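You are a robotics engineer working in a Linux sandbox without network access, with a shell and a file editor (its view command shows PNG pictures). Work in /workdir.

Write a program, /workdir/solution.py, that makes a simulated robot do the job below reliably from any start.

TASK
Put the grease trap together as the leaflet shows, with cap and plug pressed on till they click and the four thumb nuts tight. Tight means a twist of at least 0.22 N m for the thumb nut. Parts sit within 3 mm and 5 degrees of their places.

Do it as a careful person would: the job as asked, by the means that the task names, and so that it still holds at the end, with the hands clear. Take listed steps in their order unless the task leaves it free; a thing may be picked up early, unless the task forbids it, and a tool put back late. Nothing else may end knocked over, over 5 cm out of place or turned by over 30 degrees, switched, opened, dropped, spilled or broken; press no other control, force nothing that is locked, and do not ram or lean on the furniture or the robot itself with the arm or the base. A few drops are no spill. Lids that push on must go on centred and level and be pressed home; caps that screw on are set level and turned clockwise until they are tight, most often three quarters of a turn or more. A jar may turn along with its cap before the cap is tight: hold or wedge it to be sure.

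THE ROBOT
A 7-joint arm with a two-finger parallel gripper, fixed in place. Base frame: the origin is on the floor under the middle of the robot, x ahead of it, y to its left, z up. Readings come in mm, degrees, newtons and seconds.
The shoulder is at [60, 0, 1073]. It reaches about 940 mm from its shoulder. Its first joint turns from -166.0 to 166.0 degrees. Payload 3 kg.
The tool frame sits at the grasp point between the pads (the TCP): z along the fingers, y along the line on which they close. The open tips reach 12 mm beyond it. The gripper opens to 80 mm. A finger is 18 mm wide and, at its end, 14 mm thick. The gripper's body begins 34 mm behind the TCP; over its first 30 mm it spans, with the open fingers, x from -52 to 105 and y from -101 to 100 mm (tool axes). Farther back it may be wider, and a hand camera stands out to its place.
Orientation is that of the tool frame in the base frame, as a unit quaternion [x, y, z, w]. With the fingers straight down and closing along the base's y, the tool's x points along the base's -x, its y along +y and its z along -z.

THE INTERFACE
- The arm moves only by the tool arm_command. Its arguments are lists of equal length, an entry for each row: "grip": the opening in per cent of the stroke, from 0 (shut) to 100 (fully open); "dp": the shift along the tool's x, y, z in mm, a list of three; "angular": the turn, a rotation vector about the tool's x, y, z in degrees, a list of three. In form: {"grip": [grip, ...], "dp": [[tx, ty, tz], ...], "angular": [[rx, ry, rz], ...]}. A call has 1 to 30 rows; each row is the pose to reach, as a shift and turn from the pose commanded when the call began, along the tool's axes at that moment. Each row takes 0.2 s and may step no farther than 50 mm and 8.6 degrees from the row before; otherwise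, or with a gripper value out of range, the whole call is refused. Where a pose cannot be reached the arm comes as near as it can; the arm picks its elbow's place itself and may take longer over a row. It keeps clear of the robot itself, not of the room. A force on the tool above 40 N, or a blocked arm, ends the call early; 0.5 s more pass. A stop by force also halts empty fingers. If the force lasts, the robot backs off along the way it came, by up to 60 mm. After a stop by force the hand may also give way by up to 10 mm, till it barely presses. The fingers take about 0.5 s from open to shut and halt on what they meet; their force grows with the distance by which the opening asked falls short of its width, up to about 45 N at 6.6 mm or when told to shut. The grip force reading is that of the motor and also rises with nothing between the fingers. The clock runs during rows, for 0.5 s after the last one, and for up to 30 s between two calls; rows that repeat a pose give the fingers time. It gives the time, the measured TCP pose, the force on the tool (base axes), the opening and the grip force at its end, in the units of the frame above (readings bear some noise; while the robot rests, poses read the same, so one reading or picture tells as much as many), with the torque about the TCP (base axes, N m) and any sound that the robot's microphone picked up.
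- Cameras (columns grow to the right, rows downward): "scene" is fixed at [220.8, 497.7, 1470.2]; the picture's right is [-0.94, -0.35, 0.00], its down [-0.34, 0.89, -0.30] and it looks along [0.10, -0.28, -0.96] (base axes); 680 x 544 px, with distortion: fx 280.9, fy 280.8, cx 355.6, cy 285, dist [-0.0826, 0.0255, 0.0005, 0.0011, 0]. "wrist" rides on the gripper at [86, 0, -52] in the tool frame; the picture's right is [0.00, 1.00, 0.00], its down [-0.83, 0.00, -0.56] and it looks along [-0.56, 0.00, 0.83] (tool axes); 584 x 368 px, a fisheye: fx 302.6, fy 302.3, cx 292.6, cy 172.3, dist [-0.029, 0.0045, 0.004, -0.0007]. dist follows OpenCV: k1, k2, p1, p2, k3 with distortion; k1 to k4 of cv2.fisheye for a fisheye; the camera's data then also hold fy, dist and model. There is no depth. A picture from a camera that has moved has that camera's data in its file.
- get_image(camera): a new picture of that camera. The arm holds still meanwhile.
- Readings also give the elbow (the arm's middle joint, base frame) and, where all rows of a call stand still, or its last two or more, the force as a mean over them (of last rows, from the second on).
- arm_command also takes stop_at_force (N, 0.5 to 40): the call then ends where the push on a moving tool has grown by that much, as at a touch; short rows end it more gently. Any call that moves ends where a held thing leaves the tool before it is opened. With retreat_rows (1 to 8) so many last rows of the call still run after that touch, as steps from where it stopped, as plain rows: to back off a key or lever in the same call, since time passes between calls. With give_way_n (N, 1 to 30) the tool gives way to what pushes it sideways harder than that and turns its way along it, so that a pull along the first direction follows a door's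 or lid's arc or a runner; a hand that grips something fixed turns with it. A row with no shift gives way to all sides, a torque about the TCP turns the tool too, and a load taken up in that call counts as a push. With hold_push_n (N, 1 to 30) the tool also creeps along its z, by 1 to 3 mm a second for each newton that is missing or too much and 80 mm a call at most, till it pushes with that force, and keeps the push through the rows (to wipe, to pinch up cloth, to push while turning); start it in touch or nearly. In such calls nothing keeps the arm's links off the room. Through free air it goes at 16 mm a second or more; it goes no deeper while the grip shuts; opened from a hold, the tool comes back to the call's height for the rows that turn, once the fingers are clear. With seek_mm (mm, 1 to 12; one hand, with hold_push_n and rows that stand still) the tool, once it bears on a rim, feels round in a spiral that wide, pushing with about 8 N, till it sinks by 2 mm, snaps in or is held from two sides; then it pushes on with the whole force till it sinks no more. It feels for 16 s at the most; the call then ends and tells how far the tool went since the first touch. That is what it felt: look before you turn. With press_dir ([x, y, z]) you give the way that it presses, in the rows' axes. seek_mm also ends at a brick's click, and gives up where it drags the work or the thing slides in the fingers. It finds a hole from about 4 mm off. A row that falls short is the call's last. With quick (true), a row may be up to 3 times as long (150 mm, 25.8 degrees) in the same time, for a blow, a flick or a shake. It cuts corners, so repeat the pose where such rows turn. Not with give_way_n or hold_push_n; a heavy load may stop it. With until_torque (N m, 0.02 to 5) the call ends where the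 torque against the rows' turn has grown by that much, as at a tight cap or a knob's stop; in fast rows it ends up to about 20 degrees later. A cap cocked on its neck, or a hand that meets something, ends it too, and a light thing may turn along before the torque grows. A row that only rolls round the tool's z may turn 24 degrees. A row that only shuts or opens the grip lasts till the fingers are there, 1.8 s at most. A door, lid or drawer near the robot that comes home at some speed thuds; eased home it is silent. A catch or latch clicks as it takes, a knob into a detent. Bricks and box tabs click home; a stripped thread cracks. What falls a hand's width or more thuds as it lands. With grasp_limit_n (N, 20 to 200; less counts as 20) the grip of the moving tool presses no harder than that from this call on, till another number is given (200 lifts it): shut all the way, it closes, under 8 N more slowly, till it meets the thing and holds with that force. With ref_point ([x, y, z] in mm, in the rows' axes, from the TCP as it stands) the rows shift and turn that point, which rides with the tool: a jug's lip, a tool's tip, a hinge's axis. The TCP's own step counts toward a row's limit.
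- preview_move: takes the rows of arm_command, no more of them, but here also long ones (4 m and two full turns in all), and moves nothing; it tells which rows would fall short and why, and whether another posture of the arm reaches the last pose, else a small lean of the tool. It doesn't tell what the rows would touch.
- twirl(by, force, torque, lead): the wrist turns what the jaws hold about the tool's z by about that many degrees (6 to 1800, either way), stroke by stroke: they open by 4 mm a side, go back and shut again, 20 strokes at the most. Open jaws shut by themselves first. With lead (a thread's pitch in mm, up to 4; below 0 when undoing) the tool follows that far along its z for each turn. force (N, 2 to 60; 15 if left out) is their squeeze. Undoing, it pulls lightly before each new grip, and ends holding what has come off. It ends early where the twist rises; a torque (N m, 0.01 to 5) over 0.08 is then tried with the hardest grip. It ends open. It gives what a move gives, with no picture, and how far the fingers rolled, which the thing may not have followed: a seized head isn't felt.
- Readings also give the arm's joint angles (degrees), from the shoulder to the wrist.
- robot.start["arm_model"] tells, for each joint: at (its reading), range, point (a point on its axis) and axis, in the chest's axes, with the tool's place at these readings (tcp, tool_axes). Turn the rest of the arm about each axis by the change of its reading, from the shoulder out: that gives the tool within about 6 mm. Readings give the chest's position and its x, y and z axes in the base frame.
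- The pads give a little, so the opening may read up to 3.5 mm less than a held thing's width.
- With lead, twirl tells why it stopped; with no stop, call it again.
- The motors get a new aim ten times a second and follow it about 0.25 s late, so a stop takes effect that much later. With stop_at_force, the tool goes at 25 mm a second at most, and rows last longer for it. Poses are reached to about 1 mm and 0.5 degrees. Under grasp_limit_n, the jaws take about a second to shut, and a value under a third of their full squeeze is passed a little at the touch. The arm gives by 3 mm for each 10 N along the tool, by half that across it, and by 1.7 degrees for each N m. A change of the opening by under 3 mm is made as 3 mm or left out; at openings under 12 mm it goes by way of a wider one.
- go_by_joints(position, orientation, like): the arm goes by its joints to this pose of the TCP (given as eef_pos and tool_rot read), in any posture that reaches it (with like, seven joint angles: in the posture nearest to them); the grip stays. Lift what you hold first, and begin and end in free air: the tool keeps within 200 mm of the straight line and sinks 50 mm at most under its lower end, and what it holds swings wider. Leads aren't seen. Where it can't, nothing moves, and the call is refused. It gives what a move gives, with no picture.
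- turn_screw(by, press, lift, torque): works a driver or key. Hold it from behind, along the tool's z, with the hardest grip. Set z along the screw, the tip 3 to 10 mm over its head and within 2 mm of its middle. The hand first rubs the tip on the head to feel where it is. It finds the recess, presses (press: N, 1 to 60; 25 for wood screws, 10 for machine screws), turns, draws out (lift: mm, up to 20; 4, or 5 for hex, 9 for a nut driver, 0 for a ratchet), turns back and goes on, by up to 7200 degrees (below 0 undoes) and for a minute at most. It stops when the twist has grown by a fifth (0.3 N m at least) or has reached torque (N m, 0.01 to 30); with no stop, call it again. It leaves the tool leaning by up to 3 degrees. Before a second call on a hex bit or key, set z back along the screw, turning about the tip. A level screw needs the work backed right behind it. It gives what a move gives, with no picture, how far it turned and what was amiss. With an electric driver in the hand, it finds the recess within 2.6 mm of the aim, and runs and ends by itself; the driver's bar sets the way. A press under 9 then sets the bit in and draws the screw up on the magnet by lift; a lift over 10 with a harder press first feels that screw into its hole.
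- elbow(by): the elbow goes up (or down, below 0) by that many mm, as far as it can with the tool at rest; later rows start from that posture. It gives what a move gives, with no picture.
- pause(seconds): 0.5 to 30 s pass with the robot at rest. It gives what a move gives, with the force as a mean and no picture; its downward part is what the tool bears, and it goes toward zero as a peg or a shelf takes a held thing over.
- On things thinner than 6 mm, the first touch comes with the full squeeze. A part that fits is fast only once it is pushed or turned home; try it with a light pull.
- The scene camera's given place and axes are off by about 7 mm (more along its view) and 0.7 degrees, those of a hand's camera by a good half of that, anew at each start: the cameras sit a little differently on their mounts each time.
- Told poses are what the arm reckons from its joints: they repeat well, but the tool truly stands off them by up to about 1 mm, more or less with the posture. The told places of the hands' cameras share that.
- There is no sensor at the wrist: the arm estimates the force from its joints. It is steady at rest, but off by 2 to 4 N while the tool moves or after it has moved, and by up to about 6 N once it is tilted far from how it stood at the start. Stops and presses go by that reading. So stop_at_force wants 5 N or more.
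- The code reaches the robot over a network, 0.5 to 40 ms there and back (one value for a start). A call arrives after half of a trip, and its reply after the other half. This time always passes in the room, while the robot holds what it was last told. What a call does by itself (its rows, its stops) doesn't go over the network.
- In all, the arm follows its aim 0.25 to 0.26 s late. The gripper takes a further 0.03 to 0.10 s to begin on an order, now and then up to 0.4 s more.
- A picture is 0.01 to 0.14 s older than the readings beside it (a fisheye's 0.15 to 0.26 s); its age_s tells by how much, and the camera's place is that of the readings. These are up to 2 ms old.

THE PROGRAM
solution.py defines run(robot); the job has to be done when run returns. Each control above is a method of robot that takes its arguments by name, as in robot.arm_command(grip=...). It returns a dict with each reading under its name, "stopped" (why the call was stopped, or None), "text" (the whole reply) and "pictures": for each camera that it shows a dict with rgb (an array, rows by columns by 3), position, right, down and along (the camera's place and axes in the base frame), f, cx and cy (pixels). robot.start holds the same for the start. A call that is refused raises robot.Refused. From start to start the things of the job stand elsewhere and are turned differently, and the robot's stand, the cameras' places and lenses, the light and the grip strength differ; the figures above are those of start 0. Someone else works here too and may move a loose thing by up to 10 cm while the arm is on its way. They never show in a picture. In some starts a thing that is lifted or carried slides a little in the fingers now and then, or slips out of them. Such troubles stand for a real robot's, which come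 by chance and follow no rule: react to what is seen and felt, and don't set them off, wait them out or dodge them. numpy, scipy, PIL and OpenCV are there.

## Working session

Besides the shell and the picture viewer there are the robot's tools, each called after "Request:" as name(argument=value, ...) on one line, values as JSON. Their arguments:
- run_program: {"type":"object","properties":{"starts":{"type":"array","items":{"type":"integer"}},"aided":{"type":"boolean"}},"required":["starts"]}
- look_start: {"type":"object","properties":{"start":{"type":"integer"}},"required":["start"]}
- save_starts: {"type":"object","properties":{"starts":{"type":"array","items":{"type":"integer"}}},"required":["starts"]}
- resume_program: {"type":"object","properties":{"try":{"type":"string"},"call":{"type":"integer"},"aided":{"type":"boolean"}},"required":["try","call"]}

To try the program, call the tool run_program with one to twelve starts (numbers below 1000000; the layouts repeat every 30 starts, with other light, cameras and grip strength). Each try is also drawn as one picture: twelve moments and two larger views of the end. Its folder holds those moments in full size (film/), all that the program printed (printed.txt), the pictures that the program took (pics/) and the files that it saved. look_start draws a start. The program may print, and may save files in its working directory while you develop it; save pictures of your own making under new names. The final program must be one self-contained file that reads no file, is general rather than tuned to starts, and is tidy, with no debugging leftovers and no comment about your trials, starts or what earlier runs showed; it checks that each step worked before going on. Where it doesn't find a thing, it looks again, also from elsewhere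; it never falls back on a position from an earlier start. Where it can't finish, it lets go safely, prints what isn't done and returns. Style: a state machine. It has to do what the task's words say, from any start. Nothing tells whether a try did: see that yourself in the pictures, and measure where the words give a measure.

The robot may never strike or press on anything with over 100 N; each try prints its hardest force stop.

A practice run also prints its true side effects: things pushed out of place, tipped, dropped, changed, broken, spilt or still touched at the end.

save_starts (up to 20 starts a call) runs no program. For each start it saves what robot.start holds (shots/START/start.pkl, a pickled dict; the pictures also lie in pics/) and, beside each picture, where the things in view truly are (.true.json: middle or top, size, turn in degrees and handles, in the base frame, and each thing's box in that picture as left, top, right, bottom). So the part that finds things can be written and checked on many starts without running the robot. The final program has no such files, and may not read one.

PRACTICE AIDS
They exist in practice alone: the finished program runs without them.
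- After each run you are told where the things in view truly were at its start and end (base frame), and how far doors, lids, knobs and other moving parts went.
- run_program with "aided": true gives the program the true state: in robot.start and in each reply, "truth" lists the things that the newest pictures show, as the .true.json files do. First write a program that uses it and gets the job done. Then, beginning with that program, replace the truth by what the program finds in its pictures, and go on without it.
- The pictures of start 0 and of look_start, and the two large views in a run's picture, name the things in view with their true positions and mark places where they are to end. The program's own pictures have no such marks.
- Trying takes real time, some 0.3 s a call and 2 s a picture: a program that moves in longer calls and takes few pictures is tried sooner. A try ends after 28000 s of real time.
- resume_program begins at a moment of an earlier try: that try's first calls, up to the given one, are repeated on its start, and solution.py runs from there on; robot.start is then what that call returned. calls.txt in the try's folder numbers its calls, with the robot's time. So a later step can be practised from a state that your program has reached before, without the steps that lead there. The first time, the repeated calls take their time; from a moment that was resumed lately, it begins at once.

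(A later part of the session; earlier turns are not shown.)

```bash
cd /workdir && cat src/f_job.py dev/dlog.py dev/mk.sh
```

```text
# ---------------------------------------------------------------- the job

HOVER = 50.0                 # over a grasp, for the last look
SURE = 0.35                  # the belief in a thing at which the hand goes down to it


class Stuck(Exception):
    """The job can't be taken any further."""


def viewpoints(point, height, back=70.0):
    """Poses from which the hand's camera has a point in view, each from another side."""
    poses = []
    for spin in (0, 90, -60, 45, 135, -30, 180):
        ahead = yawed(azimuth(point) + spin)[:, 0]
        pose = drawn_in((at_height(point - back * ahead, height), hand_axes(bearing(ahead))), WRIST_FAR - 10)
        if in_reach(pose) and apart(pose[0], SHOULDER) > 280 and (point - pose[0]) @ ahead > back - 40:
            poses.append(pose)
    return poses or [from_polar([azimuth(point), 300, height, 180, 0, 0])]


class Job:
    """A state machine: each state is a method that does its share and returns the next state."""

    def __init__(self, robot):
        self.robot, self.arm, self.bench = robot, Arm(robot), Bench()
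        self.mount = np.zeros(6)
        self.views = []              # pictures of the survey
        self.steps = []              # what is still to do
        self.tries = Counter()       # attempts within the present step
        self.grasp = None
        self.held = None             # the part's pose in the tool's frame, while it is in the hand
        self.yaws = None             # the held part's turns about its seat

    def run(self):
        state = self.survey
        try:
            while state:
                state = self.advance(state)
        except (Stuck, self.robot.Refused) as trouble:
            self.give_up(trouble)

    def advance(self, state):
        try:
            return state()
        except Slipped:
            return self.lost

    @property
    def step(self):
        return self.steps[0]

    @property
    def kind(self):
        return self.steps[0].kind

    def attempt(self, what, limit):
        self.tries[what] += 1
        if self.tries[what] > limit:
            raise Stuck(f"{limit} attempts to {what} have failed")

    # ---- moving and looking

    def safe_height(self):
        return OVER_ALL + max(15.0, np.linalg.norm(self.held[0]) if self.held else 0.0)

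    def travel(self, pose, exactly=True):
        """Goes to a pose, passing over all that stands on the bench."""
        for extra in (0, 0, 50):
            stopped = self.arm.travel(pose, self.safe_height() + extra)
            if (stopped or not self.held) and self.arm.straighten(self.safe_height() + 55):
                stopped = self.arm.travel(pose, self.safe_height() + extra)
            if not stopped or (stopped == SHORT and not exactly):
                return
        raise Stuck("the arm's way is blocked")

    def look(self):
        picture = self.robot.get_image(camera="wrist")["pictures"]["wrist"]
        return View(picture, self.arm.pose[0], self.arm.opening, self.mount)

    def look_at(self, point, variant=0, height=1040.0, back=70.0):
        poses = viewpoints(point, max(height, self.safe_height()), back)
        self.travel(poses[variant % len(poses)], exactly=False)
        return self.hide_held(self.look())

    def hide_held(self, view):
        if self.held:
            view.hide(carry(compose(view.tool, self.held), corners(*self.kind.extent + [[-3], [3]])))
        return view

    def track_trap(self, view):
        """Corrects the trap's pose from a picture; False if that doesn't show it where it was."""
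        edges, rise = (rim_edges, 0.0) if self.bench.wanted[LID] else (lid_edges, LID_Z)
        fit = Fit([view], edges, shifted(self.bench.trap, UP * rise), (2, 2, 0, 0, 0, 0.7), (5, 3, 2))
        if fit.support > 0.6 and fit.shown > 0.12:
            self.bench.trap = shifted(fit.pose, -UP * rise)
            return True
        return False

    def locate_trap(self):
        """Looks at the trap from above, and follows it if it has been moved."""
        for variant in range(6):
            old = self.bench.trap
            view = self.look_at(old[0], variant, 1060.0 + 40 * (variant > 0))
            kind, z = (TRAP, TABLE) if self.bench.wanted[LID] else (LID, TABLE + LID_Z)
            for (place, axes), score in sightings(kind, view, z, 0.0 if self.steps else 6.0):
                if score > 0.6 and apart(place, old[0]) < 170:
                    self.bench.trap = standing(*place[:2], wrap(bearing(axes[:, 0]), bearing(old[1][:, 0]) - 90, 180))
                    if not self.steps:
                        return
                    break
            if self.track_trap(view) and apart(self.bench.trap[0], old[0]) < 5:
                return
        raise Stuck("the trap isn't to be seen")

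    def measure_held(self, view):
        """Corrects the part's pose in the hand from a picture; False if it has slid too far to tell."""
        expected = compose(view.tool, self.held)
        if self.kind in (CAP, PLUG, WASHER, NUT):
            fit = Fit([view], hub_edges if self.kind is NUT else self.kind.edges, expected, (3, 1, 0, 0, 0, 0), (8, 5, 2.5))
            return fit.support > 0.4 and apart(fit.pose[0], expected[0]) < 3.0
        freedom = (4, 4, 4, 3, 3, 3) if self.kind is LID or self.grasp.roll else (4, 1, 4, 1, 4, 1)
        for tip, sag in [(t, s) for s in (0, 6) for t in (0, 4, -4, 9, -9)]:
            guess = compose(view.tool, compose((np.array([0.0, 0.0, sag]), turn([0, tip, 0])), self.held))
            fit = Fit([view], self.kind.edges, guess, freedom, (10, 6, 4, 2.5))
            if fit.support > 0.68:
                self.held = compose(inverse(view.tool), fit.pose)
                return True
        return False

    def over_seat(self):
        return compose(self.arm.pose, self.held)[0][2] - TABLE - self.step.seat[2]

    def let_go(self):
        self.arm.least_opening, self.held, self.yaws = 0.0, None, None
        self.arm.send([self.arm.pose])
        self.arm.grip(self.kind.width + JAW_PLAY)

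    # ---- states: getting to know the bench

    def survey(self):
        stations = [(a, 370) for a in (100, 70, 40, 10, -20)] + [(a, 600) for a in (-10, 20, 50, 80)]
        while len(self.views) < 2 * len(stations):
            angle, radius = stations[len(self.views) % len(stations)]
            self.travel(from_polar([angle, radius, 1080, 0, 0, 0]), exactly=False)
            self.views.append(self.look())
            if len(self.views) >= 5:
                seen = [sighting for view in self.views[-5:] for sighting in sightings(TRAP, view, slack=6.0)]
                pose, score = max(seen, key=lambda sighting: sighting[1], default=(None, 0.0))
                if score > 0.65:
                    self.bench.trap = standing(*pose[0][:2], bearing(pose[1][:, 0]))
                    return self.calibrate
        raise Stuck("the trap wasn't found")

    def calibrate(self):
        """Finds the camera's error and the trap's pose together, from views all round the empty trap."""
        centre, views = self.bench.trap[0], []
        for spin, back, height in ((90, 60, 1060), (-90, 60, 1060), (0, 60, 1060), (0, 0, 965)):
            ahead = yawed(azimuth(centre) + spin)[:, 0]
            pose = at_height(centre - back * ahead, height), hand_axes(bearing(ahead))
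            self.travel(drawn_in(pose, WRIST_FAR - 4), exactly=False)
            views.append(self.look())
        rough = Fit(views, rim_edges, self.bench.trap, (9, 9, 0, 0, 0, 3), (14, 9, 6, 4, 3), np.zeros(6))
        ends = [compose(rough.pose, (np.zeros(3), yawed(yaw))) for yaw in (0, 180)]
        socket = ring(20.7, [SOCKET[2]], SOCKET)
        blue = [np.mean([np.nan_to_num(view.read("is blue", carry(end, socket)[None])) for view in views]) for end in ends]
        fit = Fit(views, empty_trap_edges, ends[np.argmax(blue)], (9, 9, 0, 0, 0, 3), (10, 6, 4, 3, 2), np.zeros(6))
        if np.ptp(blue) < 0.15 or min(Fit([view], rim_edges, fit.pose, [0.01] * 6, ()).support for view in views) < 0.55:
            self.attempt("measure the trap", 3)
            self.locate_trap()
            return self.calibrate
        self.mount, self.bench.trap = fit.change[6:], fit.pose
        for view in self.views + views[:3]:
            view.remount(self.mount)
            self.bench.note(view)
        self.steps = leaflet(self.bench.trap)
        return self.find

    def search(self):
        """Looks over the bench, place by place, till a part of the wanted kind shows."""
        self.attempt(f"search for the {self.kind.name}", 3)
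        middle = azimuth(self.bench.trap[0])
        places = [from_polar([middle + a, r, TABLE, 0, 0, 0])[0] for r in (400, 620, 800) for a in (-50, -25, 0, 22, 44)]
        while places and not any(thing.belief > SURE and not thing.visits for thing in self.bench.likely(self.kind)):
            places.sort(key=lambda place: apart(place, self.arm.pose[0]))
            self.bench.note(self.look_at(places.pop(0), self.tries[f"search for the {self.kind.name}"] - 1))
        return self.find

    # ---- states: fetching a part

    def find(self):
        things = [thing for thing in self.bench.likely(self.kind) if thing.visits < 4]
        if not things:
            return self.search
        self.attempt(f"find the {self.kind.name}", 16)
        choice = plan_grasp(self.step, self.bench, things) if len(things) > 1 else None
        thing = choice.thing if choice else things[0]
        seen = self.bench.note(self.look_at(thing.pose[0], thing.visits))
        thing.visits += 1
        sure = [thing for thing in self.bench.likely(self.kind) if thing in seen and thing.belief > SURE]
        self.grasp = plan_grasp(self.step, self.bench, sure) if sure else None
        return self.approach if self.grasp else self.find

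    def approach(self):
        thing, way = self.grasp.thing, self.grasp.way_out(HOVER)
        self.arm.gap = self.kind.width + JAW_PLAY
        self.travel(way[-1])
        if not self.arm.along(way[::-1], 12, stop_at_force=12):
            view = self.look()
            fit = fit_part(self.kind, view, thing.pose, 5.0)
            if fit.support > (0.35 if self.kind is NUT else 0.55) and apart(fit.pose[0], thing.pose[0]) < 7:
                thing.pose = fit.pose
                return self.take
            self.bench.note(view)
        return self.back_off

    def take(self):
        way = self.grasp.way_out(0.0, HOVER)
        if self.arm.along(way[::-1], 4, stop_at_force=10):
            return self.back_off
        self.arm.grip(0.0)
        if not max(self.kind.width - 5, self.kind.width / 2) < self.arm.opening < self.kind.width + 2.5:
            self.let_go()
            return self.back_off
        self.arm.least_opening = self.kind.width / 2
        place, axes = self.grasp.held()
        self.held = place - (self.arm.pose[0] - way[0][0]) @ way[0][1] * [1, 0, 1], axes
        self.bench.taken(self.grasp.thing)
        stopped = self.arm.along(way, 8) or self.arm.along(self.grasp.way_out(HOVER), 25)
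        return self.set_down if self.grasp.aside or stopped not in (None, SHORT) else self.bring

    def back_off(self):
        self.grasp.thing.belief *= 0.4
        self.withdraw(self.grasp)
        return self.find

    def withdraw(self, grasp):
        self.arm.along([pose for pose in grasp.way_out() if pose[0][2] > self.arm.aim[0][2]] or [self.arm.aim], 20)

    def set_down(self):
        """Stands the part on the bench, to take it afresh."""
        self.stand_on_bench()
        self.attempt(f"get a good hold of the {self.kind.name}", 5)
        self.locate_trap()
        return self.find

    def stand_on_bench(self):
        plan = plan_set_down(self.bench, self.grasp)
        correction = compose(plan.held(), inverse(self.held)) if self.kind.period else (np.zeros(3), np.eye(3))
        way = [drawn_in(compose(pose, correction)) for pose in plan.way_out()]
        if self.arm.aim[0][2] > way[-1][0][2] - 5 or apart(self.arm.aim[0], way[0][0]) > 100:
            self.travel(way[-1])
        way = [pose for pose in way[::-1] if pose[0][2] <= self.arm.aim[0][2] + 1]
        if not self.arm.along(way[:-2] or [self.arm.aim], 12, stop_at_force=10):
            self.arm.along(way[-2:] + [shifted(way[-1], -UP * 4)], 3, stop_at_force=7)
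        self.let_go()
        self.bench.things.append(Thing(self.kind, plan.thing.pose, 1.0))
        self.withdraw(plan)

    def lost(self):
        """The part has slipped out of the fingers: it may have fallen into its place, or onto the bench."""
        where = self.arm.pose[0]
        self.let_go()
        self.attempt(f"keep hold of the {self.kind.name}", 5)
        if apart(where, self.grasp.thing.pose[0]) < 90:
            self.withdraw(self.grasp)
        if apart(where, self.step.target(self.bench.trap)[0]) < 60 and self.in_place(self.step.early):
            return self.press if self.kind in PRESSED else self.check
        self.bench.note(self.look_at(where))
        return self.find

    # ---- states: fitting a part

    def hand(self, over):
        return hand_at(self.step, self.bench.trap, self.held, self.yaws[0], over)

    def can_place(self):
        cost, self.yaws = plan_placing(self.step, self.bench, self.held, None if self.yaws is None else self.yaws[0])
        return cost < 100

    def bring(self):
        if not self.can_place():
            return self.set_down
        self.travel(drawn_in(self.hand(self.step.hover)))
        view = self.look()
        may_retake = self.kind not in PLATES and self.tries[f"get a good hold of the {self.kind.name}"] < 3
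        if not self.measure_held(view) and may_retake:
            return self.set_down
        if self.kind is not LID and not self.track_trap(self.hide_held(view)):
            self.locate_trap()
        return self.insert if self.can_place() else self.set_down

    def seated(self):
        """Whether the held part is down; a plate that has slid in the fingers gets there sooner than expected."""
        play = 22.0 if self.kind in PLATES else {NUT: 1.6, CAP: 3.0, PLUG: 3.0}.get(self.kind, 5.0)
        return self.over_seat() < self.step.early + play

    def insert(self):
        step, arm = self.step, self.arm
        hover = drawn_in(self.hand(step.hover))
        if apart(hover[0], arm.aim[0]) > 12 or np.linalg.norm(rotvec(hover[1].T @ arm.aim[1])) > 8:
            self.travel(hover)
        arm.along([hover, self.hand(step.hover - 10), self.hand(step.early - 4)], 3, stop_at_force=8)
        if not self.seated():
            arm.line(shifted(arm.aim, UP * (step.early - 4 - self.over_seat())), 3, stop_at_force=8)
        if not self.seated():
            arm.send([arm.aim] * 5, hold_push_n=8, seek_mm=4, press_dir=(-UP @ arm.aim[1]).tolist())
            if not self.seated():
                arm.line(shifted(arm.aim, UP * (step.early - 4 - self.over_seat())), 3, stop_at_force=6)
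        if self.kind is NUT:
            return self.screw if 4.5 < self.over_seat() < 11.5 else self.draw_out
        return self.release if self.seated() else self.draw_out

    def draw_out(self):
        self.arm.line(drawn_in(shifted(self.arm.aim, UP * (self.step.hover - self.over_seat()))), 8)
        self.attempt(f"seat the {self.kind.name}", 6)
        if self.kind is LID or (self.kind not in PLATES and self.tries[f"seat the {self.kind.name}"] % 2 == 0):
            return self.set_down
        self.locate_trap()
        return self.bring

    def release(self):
        self.let_go()
        self.arm.line(drawn_in(shifted(self.arm.aim, UP * 30)), 10)
        return self.press if self.kind in PRESSED else self.check

    def press(self):
        """Pushes the part home with the finger tips."""
        arm, gap = self.arm, 14.0 if self.kind is PIPE else 0.0
        pose = plan_press(self.step, self.bench, gap)
        arm.gap, arm.sounds = gap, []
        self.travel(drawn_in(shifted(pose, UP * (self.step.early + 15))))
        for force in (30, 35, 35):
            arm.along([shifted(pose, UP * (self.step.early + 4))], 4, stop_at_force=10)
            arm.along([shifted(pose, -UP * 14)], 1.2, stop_at_force=force)
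            over = arm.pose[0][2] - pose[0][2]
            arm.line(drawn_in(shifted(pose, UP * (self.step.early + 10))), 8)
            if over < 2.5 and (self.kind is PIPE or arm.sounds):
                break
        if over > 2.5:
            raise Stuck(f"the {self.kind.name} won't go home")
        return self.check

    def screw(self):
        place, axes = self.step.target(self.bench.trap)
        nut = Thread(self.arm, self.held, bearing(axes[:, 0]) + self.yaws, place[2])
        felt = nut.stroke()
        on_thread = self.over_seat() < 9.4
        while on_thread and not (felt and nut.proves_tight()):
            if nut.turned > FULL_RUN + 700:
                self.let_go()
                raise Stuck("a thumb nut won't come tight")
            felt = nut.stroke()
        if on_thread and nut.turned > FREE_RUN - 400:
            return self.release
        nut.undo()
        return self.draw_out

    def in_place(self, over=0.0):
        """Whether a picture shows the part on its seat, or up to so far over it."""
        for variant in range(3):
            view = self.look_at(self.step.target(self.bench.trap)[0], variant, 1010.0, 30.0)
            if self.kind is not LID and not self.track_trap(view):
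                self.locate_trap()
                continue
            target = shifted(self.step.target(self.bench.trap), UP * over / 2)
            fit = fit_part(self.kind, view, target, 1.0, 3.0 + over / 2)
            if fit.support > 0.35 and np.linalg.norm(fit.pose[0] - target[0]) < 3.5 + over / 2:
                return True
        return False

    def check(self):
        if not self.in_place():
            self.attempt(f"fit the {self.kind.name}", 2)
            return self.find
        self.bench.fitted(self.steps.pop(0))
        self.tries.clear()
        for thing in self.bench.things:
            thing.visits = 0
        return self.find if self.steps else self.finish

    def finish(self):
        self.clear_hand()
        print("The grease trap is together.")

    def clear_hand(self):
        self.arm.line(drawn_in(shifted(self.arm.aim, UP * max(1080 - self.arm.aim[0][2], 0.0))), 30)

    def give_up(self, trouble):
        try:
            if self.held:
                self.stand_on_bench()
            self.clear_hand()
        except (Stuck, Slipped, self.robot.Refused):
            self.arm.grip(STROKE)
        left = ", ".join(step.kind.name for step in self.steps) or "all parts"
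        print(f"Not finished: {trouble}. Not fitted: {left}.")


def run(robot):
    Job(robot).run()

# ---- development logging
import pickle,time
np.set_printoptions(precision=1,suppress=True,linewidth=200)
_KN=('time_s','eef_pos','tool_rot','ft_force','wrist_torque','opening','grasp_force','joint angles','elbow','chest position','chest axes','mean force','stops so far',"joints allow a turn about the tool's z of")
_G=dict(n=0,calls=0,state='',job=None)
_read=Arm.read
def _read2(self,o):
    r=_read(self,o); _G['calls']+=1
    ex=[l[:150] for l in o['text'].split('\n') if l.split(':')[0] not in _KN and 'as much as was asked' not in l and not l.startswith('truth')]
    if ex: print('      >>',o['time_s'],self.pose[0],np.array(o['ft_force']),'open',o['opening'],ex)
    return r
Arm.read=_read2
def _look(self):
    o=self.robot.get_image(camera='wrist'); pic=o['pictures']['wrist']; a=self.arm; _G['n']+=1; _G['calls']+=1
    name=f"v{_G['n']:03d}_{_G['state']}"; P=dict(pic); P['rgb']=cv2.imencode('.png',pic['rgb'])[1]
    pickle.dump(dict(pic=P,p=a.pose[0],quat=a.reply['tool_rot'],opening=a.opening,truth=o.get('truth'),mount=self.mount,trap=self.bench.trap,held=self.held,kind=self.kind.name if self.steps else None,seat=self.step.seat if self.steps else None),open(name+'.pkl','wb'))
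    print('    look',name,a.pose[0],'spin %.0f'%to_polar(a.pose)[3],'err',a.pose[0]-a.aim[0],'q3',a.reply['joint angles'][2])
    if o.get('truth') and self.held:
        T=[t for t in o['truth'] if self.kind.name.split()[-1] in t['name'] and np.linalg.norm(np.array(t['centre'])-a.pose[0])<100]
        for t in T: print('      truth held',carry(inverse(compose(a.pose,self.held)),t['centre']),t['tilt'],t['name'])
    if o.get('truth') and _G.get('lost',0)>0 and self.steps:
        _G['lost']-=1
        for t in o['truth']:
            if self.kind.name.split()[-1] in t['name']: print('      truth lost',{k:v for k,v in t.items() if 'box' not in k},'local',carry(inverse(self.bench.trap),t['centre']))
    return View(pic,a.pose[0],a.opening,self.mount)
Job.look=_look
import sys as _sys
_fit=Fit.__init__
def _fit2(self,*a,**k):
    _fit(self,*a,**k); f=_sys._getframe(1); who=f.f_code.co_name
    if who=='fit_part': who=f.f_back.f_code.co_name
    if who not in ('sightings','<genexpr>'): print('      fit',who,self.change[:6],'sup %.2f shown %.2f'%(self.support,self.shown),*([self.change[6:].round(2).tolist()] if self.mount is not None else []))
    elif who=='<genexpr>': print('      view sup %.2f'%self.support)
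Fit.__init__=_fit2
_note=Bench.note
def _note2(self,view,kinds=None):
    s=_note(self,view,kinds); print('      seen',*[f'{t.kind.name.split()[0][:4]}({t.pose[0][0]:.0f},{t.pose[0][1]:.0f}){t.belief:.2f}' for t in s if t.belief>.15]); return s
Bench.note=_note2
_swing=Thread.swing
def _swing2(self,angle,step,**o):
    r=_swing(self,angle,step,**o); a=self.arm
    print(f'      load {self.load():.2f} turned {self.turned:.0f} step {step:.0f} t {a.reply["time_s"]} F',np.array(a.reply['ft_force']),'open',a.opening,'d',compose(a.pose,self.held)[0]-self.foot,'da %.1f'%wrap(bearing(compose(a.pose,self.held)[1][:,0])-self.angle)); return r
Thread.swing=_swing2
_SUM=[]
_SKIP=True
def _run(self):
    state=self.survey; t0=time.time()
    while state:
        try:
            _G['state']=n=state.__name__; a=self.arm
            extra=''
            if n=='approach': g=self.grasp; extra=f"at {g.thing.pose[0]} pitch {g.pitch} roll {g.roll} off {g.offset:.0f} slant {g.slant} swerve {g.swerve} aside {g.aside} spin {to_polar(g.pose())[3]:.0f} room {g.room(g.way_out(),self.bench.obstacles(g.thing)):.0f}"
            if n in ('bring','set_down'): extra=f"held {self.held[0]} open {a.opening} F {np.array(a.reply['ft_force'])}"
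            if n in ('release','screw','draw_out'): extra=f"over {self.over_seat():.1f} F {np.array(a.reply['ft_force'])} xy {carry(inverse(self.step.target(self.bench.trap)),compose(a.pose,self.held)[0])[:2]}"
            if n=='check': extra=f'sounds {a.sounds}'
            if n=='lost': _G['lost']=6; extra=f'at {a.pose[0]} local {carry(inverse(self.bench.trap),a.pose[0])}'
            if n in ('set_down','lost','draw_out','back_off','search'): _SUM.append(n+':'+self.kind.name)
            print(f"[{a.reply['time_s']:.0f}s c{_G['calls']} {time.time()-t0:.0f}r] {n} {self.kind.name if self.steps else ''} {extra}")
            state=self.advance(state)
        except (Stuck,self.robot.Refused) as trouble:
            self.give_up(trouble); state=None; _SUM.append('STUCK:'+str(trouble))
            if _SKIP and len(self.steps)>1 and self.kind is not LID and sum('STUCK' in x for x in _SUM)<4:
                for _ in range(2 if self.kind is PIPE else 1): self.bench.wanted[self.steps.pop(0).kind]-=1
                self.tries.clear(); self.held=self.yaws=None; self.arm.least_opening=0; state=self.find
    print('\n'*30+'SUMMARY',round(time.time()-t0),'r',self.arm.reply['time_s'],'s',_SUM,'left',len(self.steps))
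Job.run=_run
cd /workdir; cat src/[a-f]*.py > final.py; cat final.py dev/dlog.py > solution.py; python3 -c "import ast;ast.parse(open('solution.py').read())"; python3 -m pyflakes final.py 2>/dev/null
```

```bash
cd /workdir && cat dev/vlib.py dev/show.py dev/crop.py dev/ev.sh dev/tr.py dev/p1.py dev/l1.py dev/k2.py dev/tl.py; ls runs; ls runs/020_start93 | head -80; nproc
```

```text
import sys,glob,pickle,time,os
for f in sorted(glob.glob('/workdir/src/[a-e]*.py')): exec(compile(open(f).read(),f,'exec'))
np.set_printoptions(precision=2,suppress=True,linewidth=170)
def load(f,mount=None,told=False):
    d=pickle.load(open(f,'rb'))
    if d['pic']['rgb'].ndim<3: d['pic']['rgb']=cv2.imdecode(d['pic']['rgb'],1)
    mount=d.get('mount',np.zeros(6)) if mount is None else mount
    v=View(d['pic'],d['p'],d['opening'],mount); v.d=d; v.name=f
    if told: v.told=(np.array(d['pic']['position']),v.told[1]); v.remount(mount)
    return v
def truth(run):
    T={}
    for t in pickle.load(open(run+'/truth.pk','rb')): T.setdefault(t['name'],[]).append(standing(*t['centre'][:2],t['yaw']))
    return T
def draw(v,model,pose,sc=3,crop=None,mask=False):
    im=np.clip(v.rgb[:,:,::-1],0,255); im=(255*(im/255.)**.75).astype(np.uint8)
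    if mask: im[v.clear==0]//=2
    im=cv2.resize(im,None,fx=sc,fy=sc,interpolation=cv2.INTER_CUBIC); pts=[]
    for e in model(carry(inverse(pose),v.eye)):
        uv=(v.project(carry(pose,e.points))+.5)*sc-.5; pts.append(uv); cl=trace(v,pose,e,2.5)[2]
        for p,c in zip(uv,cl): cv2.circle(im,tuple(np.round(p).astype(int)),1,(0,255,0) if c>.5 else (0,0,255),-1)
    if crop:
        c=np.vstack(pts).mean(0); im=cv2.getRectSubPix(im,crop,tuple(map(float,c)))
    return im
def tile(ims,cols,out='tmp/a.png'):
    ims=list(ims)
    while len(ims)%cols: ims.append(np.zeros_like(ims[0]))
    cv2.imwrite(out,np.vstack([np.hstack(ims[k:k+cols]) for k in range(0,len(ims),cols)]))
def pp(pose): return np.r_[pose[0],bearing(pose[1][:,0])]

def shapefit(items,make,x0,reaches=(6,4,3,2,2,2),prior=None,verbose=True,mount=None):
    """items: (view,pose); make(x,eye,k)->edges. fits the shape parameters; mount(x,k) may give the mount of item k"""
    x=np.array(x0,float)+1e-3; x0=x.copy(); pr=np.full(len(x),20.) if prior is None else np.array(prior,float)
    three=make.__code__.co_argcount==3
    mk=(lambda x,e,k:make(x,e,k)) if three else (lambda x,e,k:make(x,e))
    for reach in reaches:
        M=[]
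        for k,(v,pose) in enumerate(items):
            if mount: v.remount(mount(x,k))
            eye=carry(inverse(pose),v.eye); es=mk(x,eye,k); tr=[trace(v,pose,e,reach) for e in es]
            f,n,cl,sh=[np.concatenate(p) for p in zip(*tr)]
            M.append((v,pose,eye,f,n,cl*np.concatenate([np.full(len(e.points),e.weight) for e in es])))
        def res(x):
            r=[]
            for k,(v,pose,eye,found,normal,cl) in enumerate(M):
                if mount: v.remount(mount(x,k))
                P=np.vstack([e.points for e in mk(x,eye,k)]); r.append(((v.project(carry(pose,P))-found)*normal).sum(1))
            return np.concatenate(r)
        r=res(x); J=np.column_stack([(res(x+1e-5*e)-r)*1e5 for e in np.eye(len(x))]); cl=np.concatenate([m[-1] for m in M]); st=0*x; sc=max(.5,reach/4)
        for wd in (3*sc,2*sc,sc,sc,sc):
            w=cl/(1+((r+J@st)/wd)**2)**2; H=(J.T*w)@J+np.diag(pr**-2)
            st=-np.linalg.solve(H,(J.T*w)@r+(x-x0)/pr**2)
        x=x+st
    r=res(x)
    if verbose: print(x,'\nsd',np.sqrt(np.diag(np.linalg.inv(H)))*.4,'med',np.median(np.abs(r[cl>.5])))
    return x
import sys,pickle,cv2,numpy as np
# show.py out scale cols files...
out,sc,cols=sys.argv[1],float(sys.argv[2]),int(sys.argv[3]); ims=[]
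for f in sys.argv[4:]:
    rot=f.endswith('@'); f=f.rstrip('@')
    crop=None
    if ':' in f: f,c=f.split(':'); crop=list(map(int,c.split(',')))
    if f.endswith('pkl'):
        im=pickle.load(open(f,'rb'))['pic']['rgb']; im=(im if im.ndim==3 else cv2.imdecode(im,1))[:,:,::-1].copy()
    else: im=cv2.imread(f)
    if crop: im=im[crop[1]:crop[3],crop[0]:crop[2]]
    if rot: im=im[::-1,::-1]
    im=cv2.resize(im,None,fx=sc,fy=sc,interpolation=cv2.INTER_CUBIC if sc>1 else cv2.INTER_AREA); cv2.putText(im,f.split('/')[-1][:-4],(4,16),0,.55,(0,255,255),1); ims.append(im)
H=max(i.shape[0] for i in ims);W=max(i.shape[1] for i in ims)
ims=[cv2.copyMakeBorder(i,0,H-i.shape[0],0,W-i.shape[1],0) for i in ims]
while len(ims)%cols: ims.append(np.zeros_like(ims[0]))
cv2.imwrite(out,np.vstack([np.hstack(ims[k:k+cols]) for k in range(0,len(ims),cols)]))
exec(open('dev/vlib.py').read())
# crop.py x,y,z halfsize_mm cols files...
P=np.array(list(map(float,sys.argv[1].split(',')))); half=float(sys.argv[2]); ims=[]
for f in sys.argv[4:]:
    if ',' in f: P=np.array(list(map(float,f.split(',')))); continue
    v=load(f); uv=v.project(P)
    if not (0<uv[0]<584 and 0<uv[1]<368): continue
    r=half*302/np.linalg.norm(P-v.eye); im=(255*(np.clip(v.d['pic']['rgb'][:,:,::-1],0,255)/255.)**.75).astype(np.uint8)
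    s=150/r; im=cv2.warpAffine(im,np.array([[s,0,150-s*uv[0]],[0,s,150-s*uv[1]]]),(300,300),flags=cv2.INTER_CUBIC)
    cv2.putText(im,f.split('/')[-1][:-4],(4,16),0,.5,(0,255,255),1); ims.append(im)
tile(ims[:18],int(sys.argv[3]))
#!/bin/sh
# usage: ev.sh run from to : compact log between two call numbers
f=runs/$1/log.txt; [ -f $f ] || f=runs/$1/printed.txt
awk -v a=$2 -v b=$3 '/^\[[0-9]+s c/{split($2,x,"c");c=x[2]+0} c>=a&&c<=b' $f | grep -v "^      load " | cut -c1-${4:-210}
import pickle,glob,sys,numpy as np
# tr.py run [word]: prints each new truth position of things over a run
r=sys.argv[1]; words=sys.argv[2:]; last=[]
for f in sorted(glob.glob(f'/workdir/runs/{r}/v*.pkl')):
    d=pickle.load(open(f,'rb'))
    for t in d['truth'] or []:
        if words and not any(w in t['name'] for w in words): continue
        if np.linalg.norm(np.array(t['centre'])-d['p'])<90 and d['held']: continue
        if not any(l[0]==t['name'] and np.linalg.norm(np.subtract(t['centre'],l[1]))<2.5 and abs(t['tilt']-l[2])<3 for l in last):
            last.append((t['name'],t['centre'],t['tilt']))
            if 'survey' not in f and 'calib' not in f: print(f.split('/')[-1][:-4],t['name'],t['centre'],'tilt',t['tilt'])
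exec(open('dev/vlib.py').read()); exec(open('dev/tl.py').read())
NAME={TRAP:'grease trap',SCREEN:'screen plate',WEIR:'weir plate',SCUM:'scum plate',BASKET:'strainer basket',PIPE:'dip pipe',CAP:'pipe cap',PLUG:'sampling plug',LID:'trap lid',WASHER:'nylon washer',NUT:'thumb nut'}
KIND={v:k for k,v in NAME.items()}
for n in (map(int,sys.argv[1:]) if sys.argv[1:] else range(30)):
    b=Bench(); out=[]; tt=0
    for t in layout(n):
        k=KIND[t['name']]; p=standing(*t['centre'][:2],t['yaw']+(90 if k is BASKET else 0),k.foot)
        if k is TRAP: b.trap=p
        else: b.things.append(Thing(k,p,1.5))
    for st in leaflet(b.trap):
        L=b.likely(st.kind)
        if not L: continue
        t0=time.time(); g=plan_grasp(st,b,L); c=0; dt=time.time()-t0; tt=max(tt,dt)
        if g is None: out.append(f'{st.kind.name[:5]} NONE'); b.fitted(st); b.taken(L[0]); continue
        pc,yaws=plan_placing(st,b,g.held())
        room=clearance(g.way_out(),st.kind.width+12,b.obstacles(g.thing),st.kind,g.held())
        room2=clearance([hand_at(st,b.trap,g.held(),yaws[0],st.early+o) for o in (0,15,30)],st.kind.width+12,carry(b.trap,b.assembly[b.assembly[:,2]>st.seat[2]+1]))
        if g.pitch or g.roll or g.offset or min(room,room2)<4:
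            out.append(f'{st.kind.name[:5]}['+(f' p{g.pitch}' if g.pitch else '')+(f' r{g.roll}' if g.roll else '')+(f' o{g.offset:.0f}' if g.offset else '')+f' h{wrap(to_polar(g.pose())[3]):.0f}'*(abs(g.pitch)>16)+(' s' if g.slant else '')+(' w' if g.swerve else '')+(f' c{room:.0f}' if room<8 else '')+(f' C{room2:.0f}' if room2<8 else '')+(f' run{yaws[0]-yaws[-1]:.0f}' if st.kind is NUT else '')+']')
        b.taken(g.thing)
        if g.aside: d=plan_set_down(b,g); out.append(f'aside{d.thing.pose[0]}')
        b.fitted(st)
    print(n,f'{tt:.0f}s',*out,flush=True)
exec(open('dev/vlib.py').read()); exec(open('dev/tl.py').read())
for n in range(30):
    L=layout(n); tr=[t for t in L if t['name']=='grease trap'][0]; P=standing(*tr['centre'][:2],tr['yaw'])
    c=Counter(t['name'].split()[-1] for t in L)
    far=[(t['name'].split()[-1],round(apart(t['centre'],SHOULDER)),carry(inverse(P),t['centre'])[:2].round().tolist()) for t in L if t['name'].split()[-1] in('washer','nut','cap','plug','pipe') and (apart(t['centre'],SHOULDER)>770 or np.all(np.abs(carry(inverse(P),t['centre'])[:2])<(215,165)))]
    print(n,'w',c['washer'],'n',c['nut'],'trap r %.0f yaw %.0f'%(apart(P[0],SHOULDER),tr['yaw']),'robot',carry(inverse(P),SHOULDER)[:2].round(),far)
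exec(open('/workdir/dev/vlib.py').read())
from scipy.optimize import least_squares
s=pickle.load(open('shots/0/start.pkl','rb')); m=s['arm_model']; ch=np.array(s['chest position'])
def fk(q):
    R=np.eye(3);t=np.zeros(3); J=[]
    for qi,a,p,ax in zip(q,m['at'],m['point'],m['axis']):
        p=np.array(p); J.append((R@p+t+ch,R@unit(ax)))
        Q=turn(unit(ax)*(qi-a)); t=t+R@(p-Q@p); R=R@Q
    return (R@m['tcp']+t+ch, R@np.array(m['tool_axes']).T),J
def ik(pose,q3):
    c=to_polar(pose)
    def res(x):
        q=np.insert(x,2,q3); (p,R),J=fk(q); return np.r_[p-pose[0],rotvec(R.T@pose[1])*5]
    r=least_squares(res,[c[0],50,60,0,100,-c[3]]); return np.insert(r.x,2,q3),r.cost
if __name__=='__main__':
    trap=standing(256,646,-45); pts=np.vstack([carry(trap,TRAP.body),carry(compose(trap,(UP*152,np.eye(3))),LID.body)])
    for z,q3 in ((786,-30),(786,-37),(786,0),(786,30),(767,0),(767,30),(767,60)):
        pose=np.array([613.,661,z]),hand_axes(azimuth(np.array([613.,661,z])),24)
        q,c=ik(pose,q3); _,J=fk(q); W=J[5][0]; y=J[5][1]; f=J[4][1]; F=np.column_stack([np.cross(y,f),y,f])
        loc=(pts-W)@F; k=np.argsort(np.linalg.norm(loc-[0,80*np.sign(np.median(loc[:,1])),0],axis=1))[:1]
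        back=pose[0]-207*pose[1][:,2]; u=SHOULDER-back; u=unit(u-(u@pose[1][:,2])*pose[1][:,2])
        side=np.sign(np.median(loc[:,1])); near=loc[(np.abs(loc[:,1])<135)&(loc[:,2]<55)]; rad=np.hypot(near[:,0],np.maximum(near[:,2],0)); o=np.argsort(rad)[:4]
        print(z,q.round(0),round(c,2),'W',W.round(0),'nominal',(back+88*u).round(0),'y',y,'elbow',J[3][0].round(0)); print('    ',near[o].round(0).tolist())
import json,glob,numpy as np
def layout(n):
    L=[];seen=set()
    for f in sorted(glob.glob(f'/workdir/shots/{n%30}/pics/*.true.json')):
        d=json.load(open(f))
        for t in [v for v in d.values() if isinstance(v,list)][0]:
            k=(t['name'],tuple(t['centre']))
            if k not in seen: seen.add(k); L.append(t)
    return L
002_start1
004_start0
005_start0
006_start9
007_start13
008_start33
008_start34
008_start39
009_start36
010_start36
011_start36
012_start36
013_start36
014_start45
015_start45
016_start0
017_start66
018_start49
018_start58
018_start60
018_start64
019_start49
020_start100
020_start105
020_start110
020_start112
020_start115
020_start117
020_start118
020_start90
020_start91
020_start92
020_start93
020_start94
calls.txt
film
film.png
pics
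printed.txt
solution.py
v001_survey.pkl
v002_survey.pkl
v003_survey.pkl
v004_survey.pkl
v005_survey.pkl
v006_survey.pkl
v007_survey.pkl
v008_survey.pkl
v009_calibrate.pkl
v010_calibrate.pkl
v011_calibrate.pkl
v012_calibrate.pkl
v013_find.pkl
v014_approach.pkl
v015_bring.pkl
v016_check.pkl
v017_find.pkl
v018_approach.pkl
v019_bring.pkl
v020_check.pkl
v021_find.pkl
v022_approach.pkl
v023_bring.pkl
v024_check.pkl
v025_find.pkl
v026_approach.pkl
v027_bring.pkl
v028_check.pkl
v029_find.pkl
v030_approach.pkl
v031_bring.pkl
v032_check.pkl
v033_find.pkl
v034_approach.pkl
v035_bring.pkl
v036_check.pkl
v037_find.pkl
v038_approach.pkl
v039_bring.pkl
v040_check.pkl
v041_find.pkl
v042_approach.pkl
v043_lost.pkl
v044_find.pkl
v045_approach.pkl
v046_find.pkl
v047_approach.pkl
v048_find.pkl
v049_approach.pkl
v050_find.pkl
v051_approach.pkl
v052_search.pkl
v053_search.pkl
v054_search.pkl
v055_search.pkl
v056_search.pkl
v057_search.pkl
v058_search.pkl
v059_search.pkl
v060_search.pkl
v061_search.pkl
v062_search.pkl
v063_search.pkl
v064_search.pkl
v065_search.pkl
v066_search.pkl
v067_search.pkl
v068_search.pkl
v069_search.pkl
v070_search.pkl
v071_search.pkl
v072_search.pkl
v073_search.pkl
v074_search.pkl
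2
```

View /workdir/start0/pics/000_scene.png

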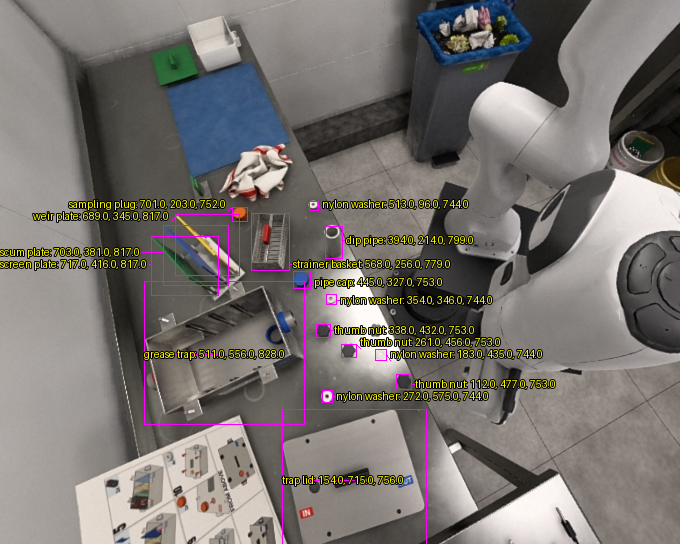

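View /workdir/runs/020_start91/film.png

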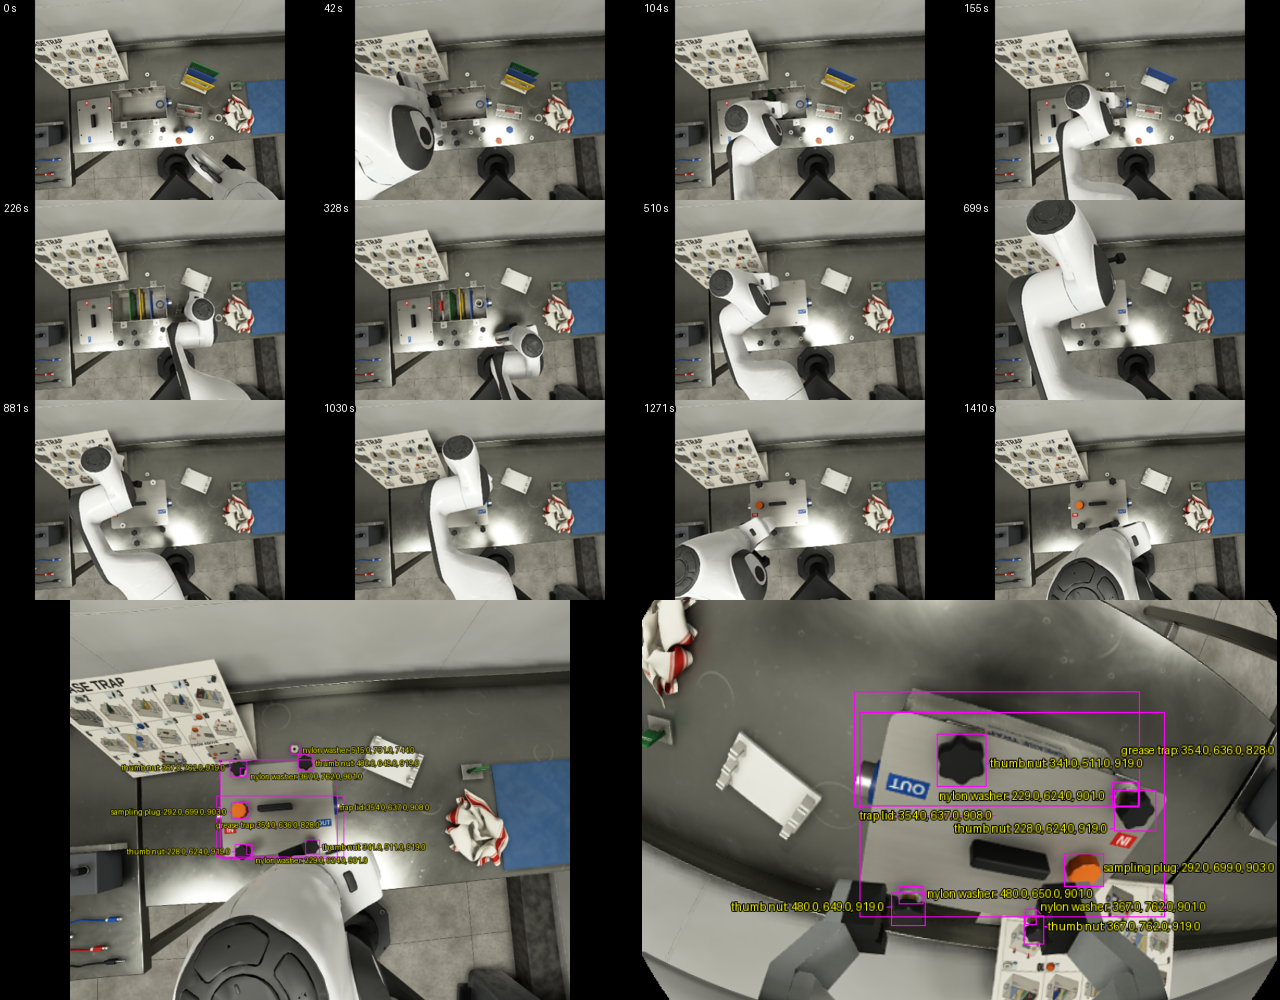

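```bash
cd /workdir && python3 dev/l1.py; ls shots/1 shots/1/pics; cat shots/1/pics/000_scene.true.json | head -c 2500
```

```text
0 w 4 n 3 trap r 716 yaw -133 robot [714.  49.] [('cap', 505, [212.0, 108.0]), ('nut', 514, [209.0, -42.0])]
1 w 3 n 4 trap r 701 yaw -45 robot [ 242. -658.] [('washer', 538, [30.0, -163.0]), ('nut', 590, [-70.0, -156.0]), ('nut', 525, [103.0, -151.0])]
2 w 4 n 3 trap r 733 yaw -45 robot [ 192. -707.] [('washer', 604, [-32.0, -146.0]), ('washer', 567, [98.0, -148.0])]
3 w 4 n 3 trap r 704 yaw -136 robot [704.  29.] [('washer', 498, [208.0, -16.0])]
4 w 4 n 3 trap r 707 yaw -45 robot [ 249. -662.] [('washer', 630, [-138.0, -165.0]), ('washer', 555, [43.0, -146.0]), ('nut', 861, [-245.0, 43.0]), ('nut', 523, [103.0, -160.0])]
5 w 4 n 3 trap r 664 yaw -46 robot [  47. -663.] [('nut', 540, [-161.0, -164.0]), ('nut', 504, [-34.0, -165.0])]
6 w 4 n 3 trap r 610 yaw -45 robot [  42. -608.] [('washer', 464, [40.0, -144.0]), ('washer', 756, [205.0, 130.0]), ('nut', 470, [-100.0, -161.0]), ('nut', 463, [144.0, -156.0])]
7 w 4 n 3 trap r 639 yaw -46 robot [ 185. -611.] [('washer', 527, [-67.0, -149.0]), ('washer', 475, [210.0, -137.0]), ('plug', 486, [29.0, -152.0])]
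8 w 4 n 3 trap r 637 yaw -46 robot [ 198. -605.] [('washer', 543, [-103.0, -154.0])]
9 w 4 n 3 trap r 503 yaw -47 robot [ -53. -501.] [('washer', 474, [210.0, -106.0])]
10 w 4 n 3 trap r 711 yaw -45 robot [  19. -711.] [('washer', 561, [16.0, -150.0]), ('nut', 551, [-42.0, -163.0])]
11 w 4 n 3 trap r 638 yaw -45 robot [ 177. -613.] [('washer', 469, [49.0, -162.0])]
12 w 4 n 3 trap r 643 yaw -50 robot [  53. -641.] []
13 w 4 n 3 trap r 596 yaw -89 robot [ 317. -505.] [('nut', 486, [-19.0, -153.0])]
14 w 4 n 3 trap r 677 yaw -43 robot [ 150. -660.] [('nut', 529, [-34.0, -164.0])]
15 w 4 n 3 trap r 719 yaw -46 robot [ 110. -711.] [('washer', 569, [139.0, -143.0])]
16 w 4 n 3 trap r 658 yaw -45 robot [  -7. -658.] [('washer', 506, [11.0, -152.0]), ('washer', 525, [103.0, -144.0]), ('nut', 528, [-147.0, -148.0])]
17 w 4 n 3 trap r 609 yaw -46 robot [  82. -603.] [('washer', 454, [44.0, -151.0]), ('plug', 460, [197.0, -158.0]), ('nut', 460, [-39.0, -160.0])]
18 w 4 n 3 trap r 682 yaw -46 robot [ 154. -664.] [('washer', 712, [215.0, 45.0]), ('washer', 519, [138.0, -145.0]), ('nut', 543, [-43.0, -158.0]), ('nut', 593, [-147.0, -153.0])]
19 w 4 n 3 trap r 675 yaw -45 robot [ 318. -595.] [('washer', 479, [134.0, -153.0]), ('plug', 862, [242.0, 263.0])]
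20 w 4 n 3 trap r 715 yaw -45 robot [  87. -709.] []
21 w 4 n 3 trap r 638 yaw -45 robot [ 192. -608.] [('washer', 485, [21.0, -154.0])]
22 w 4 n 3 trap r 678 yaw -45 robot [ 163. -658.] [('washer', 508, [89.0, -156.0]), ('washer', 847, [179.0, 189.0]), ('nut', 550, [-77.0, -163.0])]
23 w 4 n 3 trap r 513 yaw -46 robot [ -87. -506.] [('pipe', 446, [182.0, -149.0]), ('washer', 604, [204.0, 24.0]), ('washer', 714, [194.0, 150.0]), ('plug', 359, [-9.0, -156.0]), ('nut', 351, [-113.0, -155.0])]
24 w 4 n 3 trap r 610 yaw -45 robot [  42. -608.] [('pipe', 636, [204.0, 7.0]), ('cap', 782, [132.0, 169.0]), ('plug', 457, [150.0, -164.0])]
25 w 4 n 3 trap r 726 yaw -130 robot [ 712. -142.] []
26 w 4 n 3 trap r 625 yaw -47 robot [ 183. -597.] [('washer', 460, [79.0, -149.0]), ('washer', 826, [141.0, 228.0]), ('nut', 521, [-93.0, -155.0])]
27 w 4 n 3 trap r 685 yaw -45 robot [ 192. -658.] [('washer', 545, [14.0, -143.0]), ('washer', 502, [162.0, -156.0])]
28 w 4 n 3 trap r 692 yaw -44 robot [ 218. -657.] [('washer', 522, [51.0, -162.0]), ('nut', 592, [-105.0, -162.0])]
29 w 4 n 3 trap r 655 yaw -90 robot [ 103. -647.] [('nut', 506, [-14.0, -155.0])]
shots/1:
pics
start.pkl

shots/1/pics:
000_scene.json
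000_scene.png
000_scene.true.json
000_wrist.json
000_wrist.png
000_wrist.true.json
{"time_s": 0.0, "things": [{"name": "grease trap", "centre": [354.0, 636.0, 828.0], "size": [328.0, 222.0, 176.0], "yaw": -45.0, "tilt": 0, "foot_top_z": [740.0, 916.0], "box": [400, 158, 485, 235]}, {"name": "screen plate", "centre": [718.0, 501.0, 817.0], "size": [154.0, 4.0, 139.0], "yaw": -73.0, "tilt": 0, "foot_top_z": [748.0, 887.0], "box": [535, 202, 559, 260]}, {"name": "weir plate", "centre": [645.0, 479.0, 817.0], "size": [154.0, 4.0, 139.0], "yaw": -73.0, "tilt": 0, "foot_top_z": [748.0, 887.0], "box": [507, 201, 535, 260]}, {"name": "scum plate", "centre": [681.0, 490.0, 817.0], "size": [154.0, 4.0, 139.0], "yaw": -73.0, "tilt": 0, "foot_top_z": [748.0, 887.0], "box": [518, 201, 547, 260]}, {"name": "strainer basket", "centre": [501.0, 409.0, 779.0], "size": [73.0, 148.0, 78.0], "yaw": 32.0, "tilt": 0, "foot_top_z": [740.0, 818.0], "box": [451, 228, 493, 268]}, {"name": "dip pipe", "centre": [566.0, 279.0, 799.0], "size": [36.0, 36.0, 118.0], "yaw": 105.0, "tilt": 0, "foot_top_z": [740.0, 858.0], "box": [483, 247, 505, 284]}, {"name": "trap lid", "centre": [80.0, 815.0, 756.0], "size": [274.0, 220.0, 33.0], "yaw": -133.0, "tilt": 0, "foot_top_z": [740.0, 773.0], "box": [342, 168, 403, 201]}, {"name": "nylon washer", "centre": [269.0, 430.0, 744.0], "size": [26.0, 25.0, 9.0], "yaw": -48.0, "tilt": 0, "foot_top_z": [740.0, 749.0], "box": [402, 234, 410, 240]}, {"name": "nylon washer", "centre": [260.0, 499.0, 744.0], "size": [26.0, 25.0, 9.0], "yaw": 144.0, "tilt": 0, "foot_top_z": [740.0, 749.0], "box": [403, 223, 411, 229]}, {"name": "nylon washer", "centre": [472.0, 195.0, 744.0], "size": [26.0, 25.0, 9.0], "yaw": 153.0, "tilt": 0, "foot_top_z": [740.0, 749.0], "box": [452, 287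, 461, 295]}, {"name": "pipe cap", "centre": [422.0, 332.0, 753.0], "size": [40.0, 40.0, 26.0], "yaw": 152.0, "tilt": 0, "foot_top_z": [740.0, 766.0], "box": [439, 252, 452, 264]}, {"name": "sampling plug", "centre": [331.0, 340.0, 752.0], "size": [38.0, 38.0, 24.0], "yaw": 136.0, "tilt": 0, "foot_top_z": [740.0, 764.0], "box": [413, 246, 424, 257]}, {"name": "thumb nut", "centre": [91.0, 597.0, 753.0], "size": [36.0, 36.0, 26.0], "yaw": -105.0, "tilt": 0, "foot_top_z": [740.0, 766.0], "box": [366, 199, 375, 208]}, {"name": "thumb nut", "centre": [194.0, 575.0, 753.0], "size": [36.0, 36.0, 26.0], "yaw": 105.0, "tilt": 0, "foot_top_z": [740.0, 766.0], "box": [390, 207, 398, 216]}, {"name": "thumb nut", "centre": [157.0, 522.0, 753.0], "size": [36.0, 36.0, 26.0], "yaw": 15
```

```bash
cd /workdir && sh dev/ev.sh 020_start100 205 235 200; echo; sh dev/ev.sh 020_start117 170 200 200 | grep -v "seen\|fit " | head -50; sed -n '205,228p' runs/020_start100/calls.txt | cut -c1-200
```

```text
[503s c208 604r] bring plug held [ 0.5  0.  26.3] open 36.1 F [ 1.6 -0.8  0.4]
    look v047_bring [488.  578.4 961.3] spin 25 err [-0.4 -0.   0. ] q3 18.3
      truth held [-0.1  0.9 12. ] 0 sampling plug
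      fit measure_held [ 1.  -0.6  0.   0.   0.   0. ] sup 0.68 shown 0.78
      fit track_trap [-0.1  0.9  0.   0.   0.   0.2] sup 0.94 shown 0.34
[508s c210 610r] insert plug 
[512s c211 616r] release plug over 4.5 F [2.9 0.2 0.4] xy [-0.7 -0.1]
[515s c214 619r] press plug 
Not finished: the plug won't go home. Not fitted: plug, washer, washer, washer, washer, thumb nut, thumb nut, thumb nut, thumb nut.
[539s c225 672r] find washer 
    look v048_find [ 355.1  285.5 1040.6] spin 0 err [-0.3  0.1  0.6] q3 12.1
      seen wash(456,398)1.50 wash(405,334)1.50 wash(631,96)1.50 wash(620,257)1.50 thum(406,432)0.43 thum(349,476)1.50 thum(298,407)0.57 thum(275,512)0.79 thum(668,-23)0.19
[543s c227 680r] approach washer at [405.2 333.7 740. ] pitch 8 roll 0 off 0 slant 0 swerve 0 aside False spin 10 room 12
    look v049_approach [405.1 332.9 805.4] spin 10 err [-0.1 -0.8  0.6] q3 7.6
      fit approach [-0.6  0.4  0.   0.   0.   0. ] sup 0.80 shown 1.00
[554s c230 686r] take washer 
[564s c234 695r] bring washer held [ 1.9  0.  15.3] open 24.4 F [ 1.6 -0.2 -1.7]
    look v050_bring [563.5 641.7 950.6] spin -0 err [ 0.4 -0.6  0.2] q3 9.6
      truth held [-0.3  0.6  4.8] 0 nylon washer
      fit measure_held [ 0.4 -0.3  0.   0.   0.   0. ] sup 0.57 shown 0.70
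      fit track_trap [-0.6  0.3  0.   0.   0.  -0.4] sup 0.89 shown 0.24

[440s c173 515r] bring cap held [ 0.   0.  29.3] open 38.0 F [ 0.9  0.6 -1.5]
    look v041_bring [460.1 530.1 963.9] spin 60 err [-0.1  0.1 -0.4] q3 15.9
      truth held [ 1.2  0.7 13.4] 0 pipe cap
[444s c175 521r] insert cap 
[450s c176 529r] release cap over 1.6 F [-0.6  0.3  0.4] xy [0.1 0.4]
[453s c179 532r] press cap 
      >> 462.5 [461.4 531.6 896.4] [-2.  -2.7 27.3] open 0.0 ['heard: snap']
[464s c183 544r] check cap sounds ['snap']
    look v042_check [ 442.3  506.2 1010.4] spin 0 err [-0.1 -0.2  0.4] q3 9.1
[466s c185 547r] find lid 
    look v043_find [  61.1  763.8 1039.4] spin -0 err [-0.6  0.2 -0.6] q3 19.8
[470s c187 551r] approach lid at [ 63.3 834.5 740. ] pitch 20 roll 0 off 0 slant 0 swerve 0 aside False spin 47 room 12
    look v044_approach [ 63.3 834.  813. ] spin 47 err [ 0.  -0.5  0. ] q3 10.5
[484s c193 561r] take lid 
[495s c197 573r] bring lid held [ 7.7  0.  21.4] open 16.1 F [-1.1  0.1 -8.6]
    look v045_bring [389.9 600.3 957.5] spin -106 err [-0.1 -0.2 -0.2] q3 -41.0
      truth held [-2.7 -0.1 17.2] 1 trap lid
[503s c200 585r] insert lid 
205 497.7 s arm_command
206 500.4 s arm_command
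207 503.1 s arm_command
208 507.7 s arm_command
209 507.7 s get_image
210 512.1 s arm_command
211 512.8 s arm_command
212 513.7 s arm_command
213 514.8 s arm_command
214 516.8 s arm_command
215 518.1 s arm_command
216 522.2 s arm_command
217 523.7 s arm_command
218 524.8 s arm_command
219 528.9 s arm_command
220 530.4 s arm_command
221 531.5 s arm_command
222 535.6 s arm_command
223 537.1 s arm_command
224 539.0 s arm_command
225 543.4 s arm_command
226 543.4 s get_image
227 546.7 s arm_command
228 553.8 s arm_command
```

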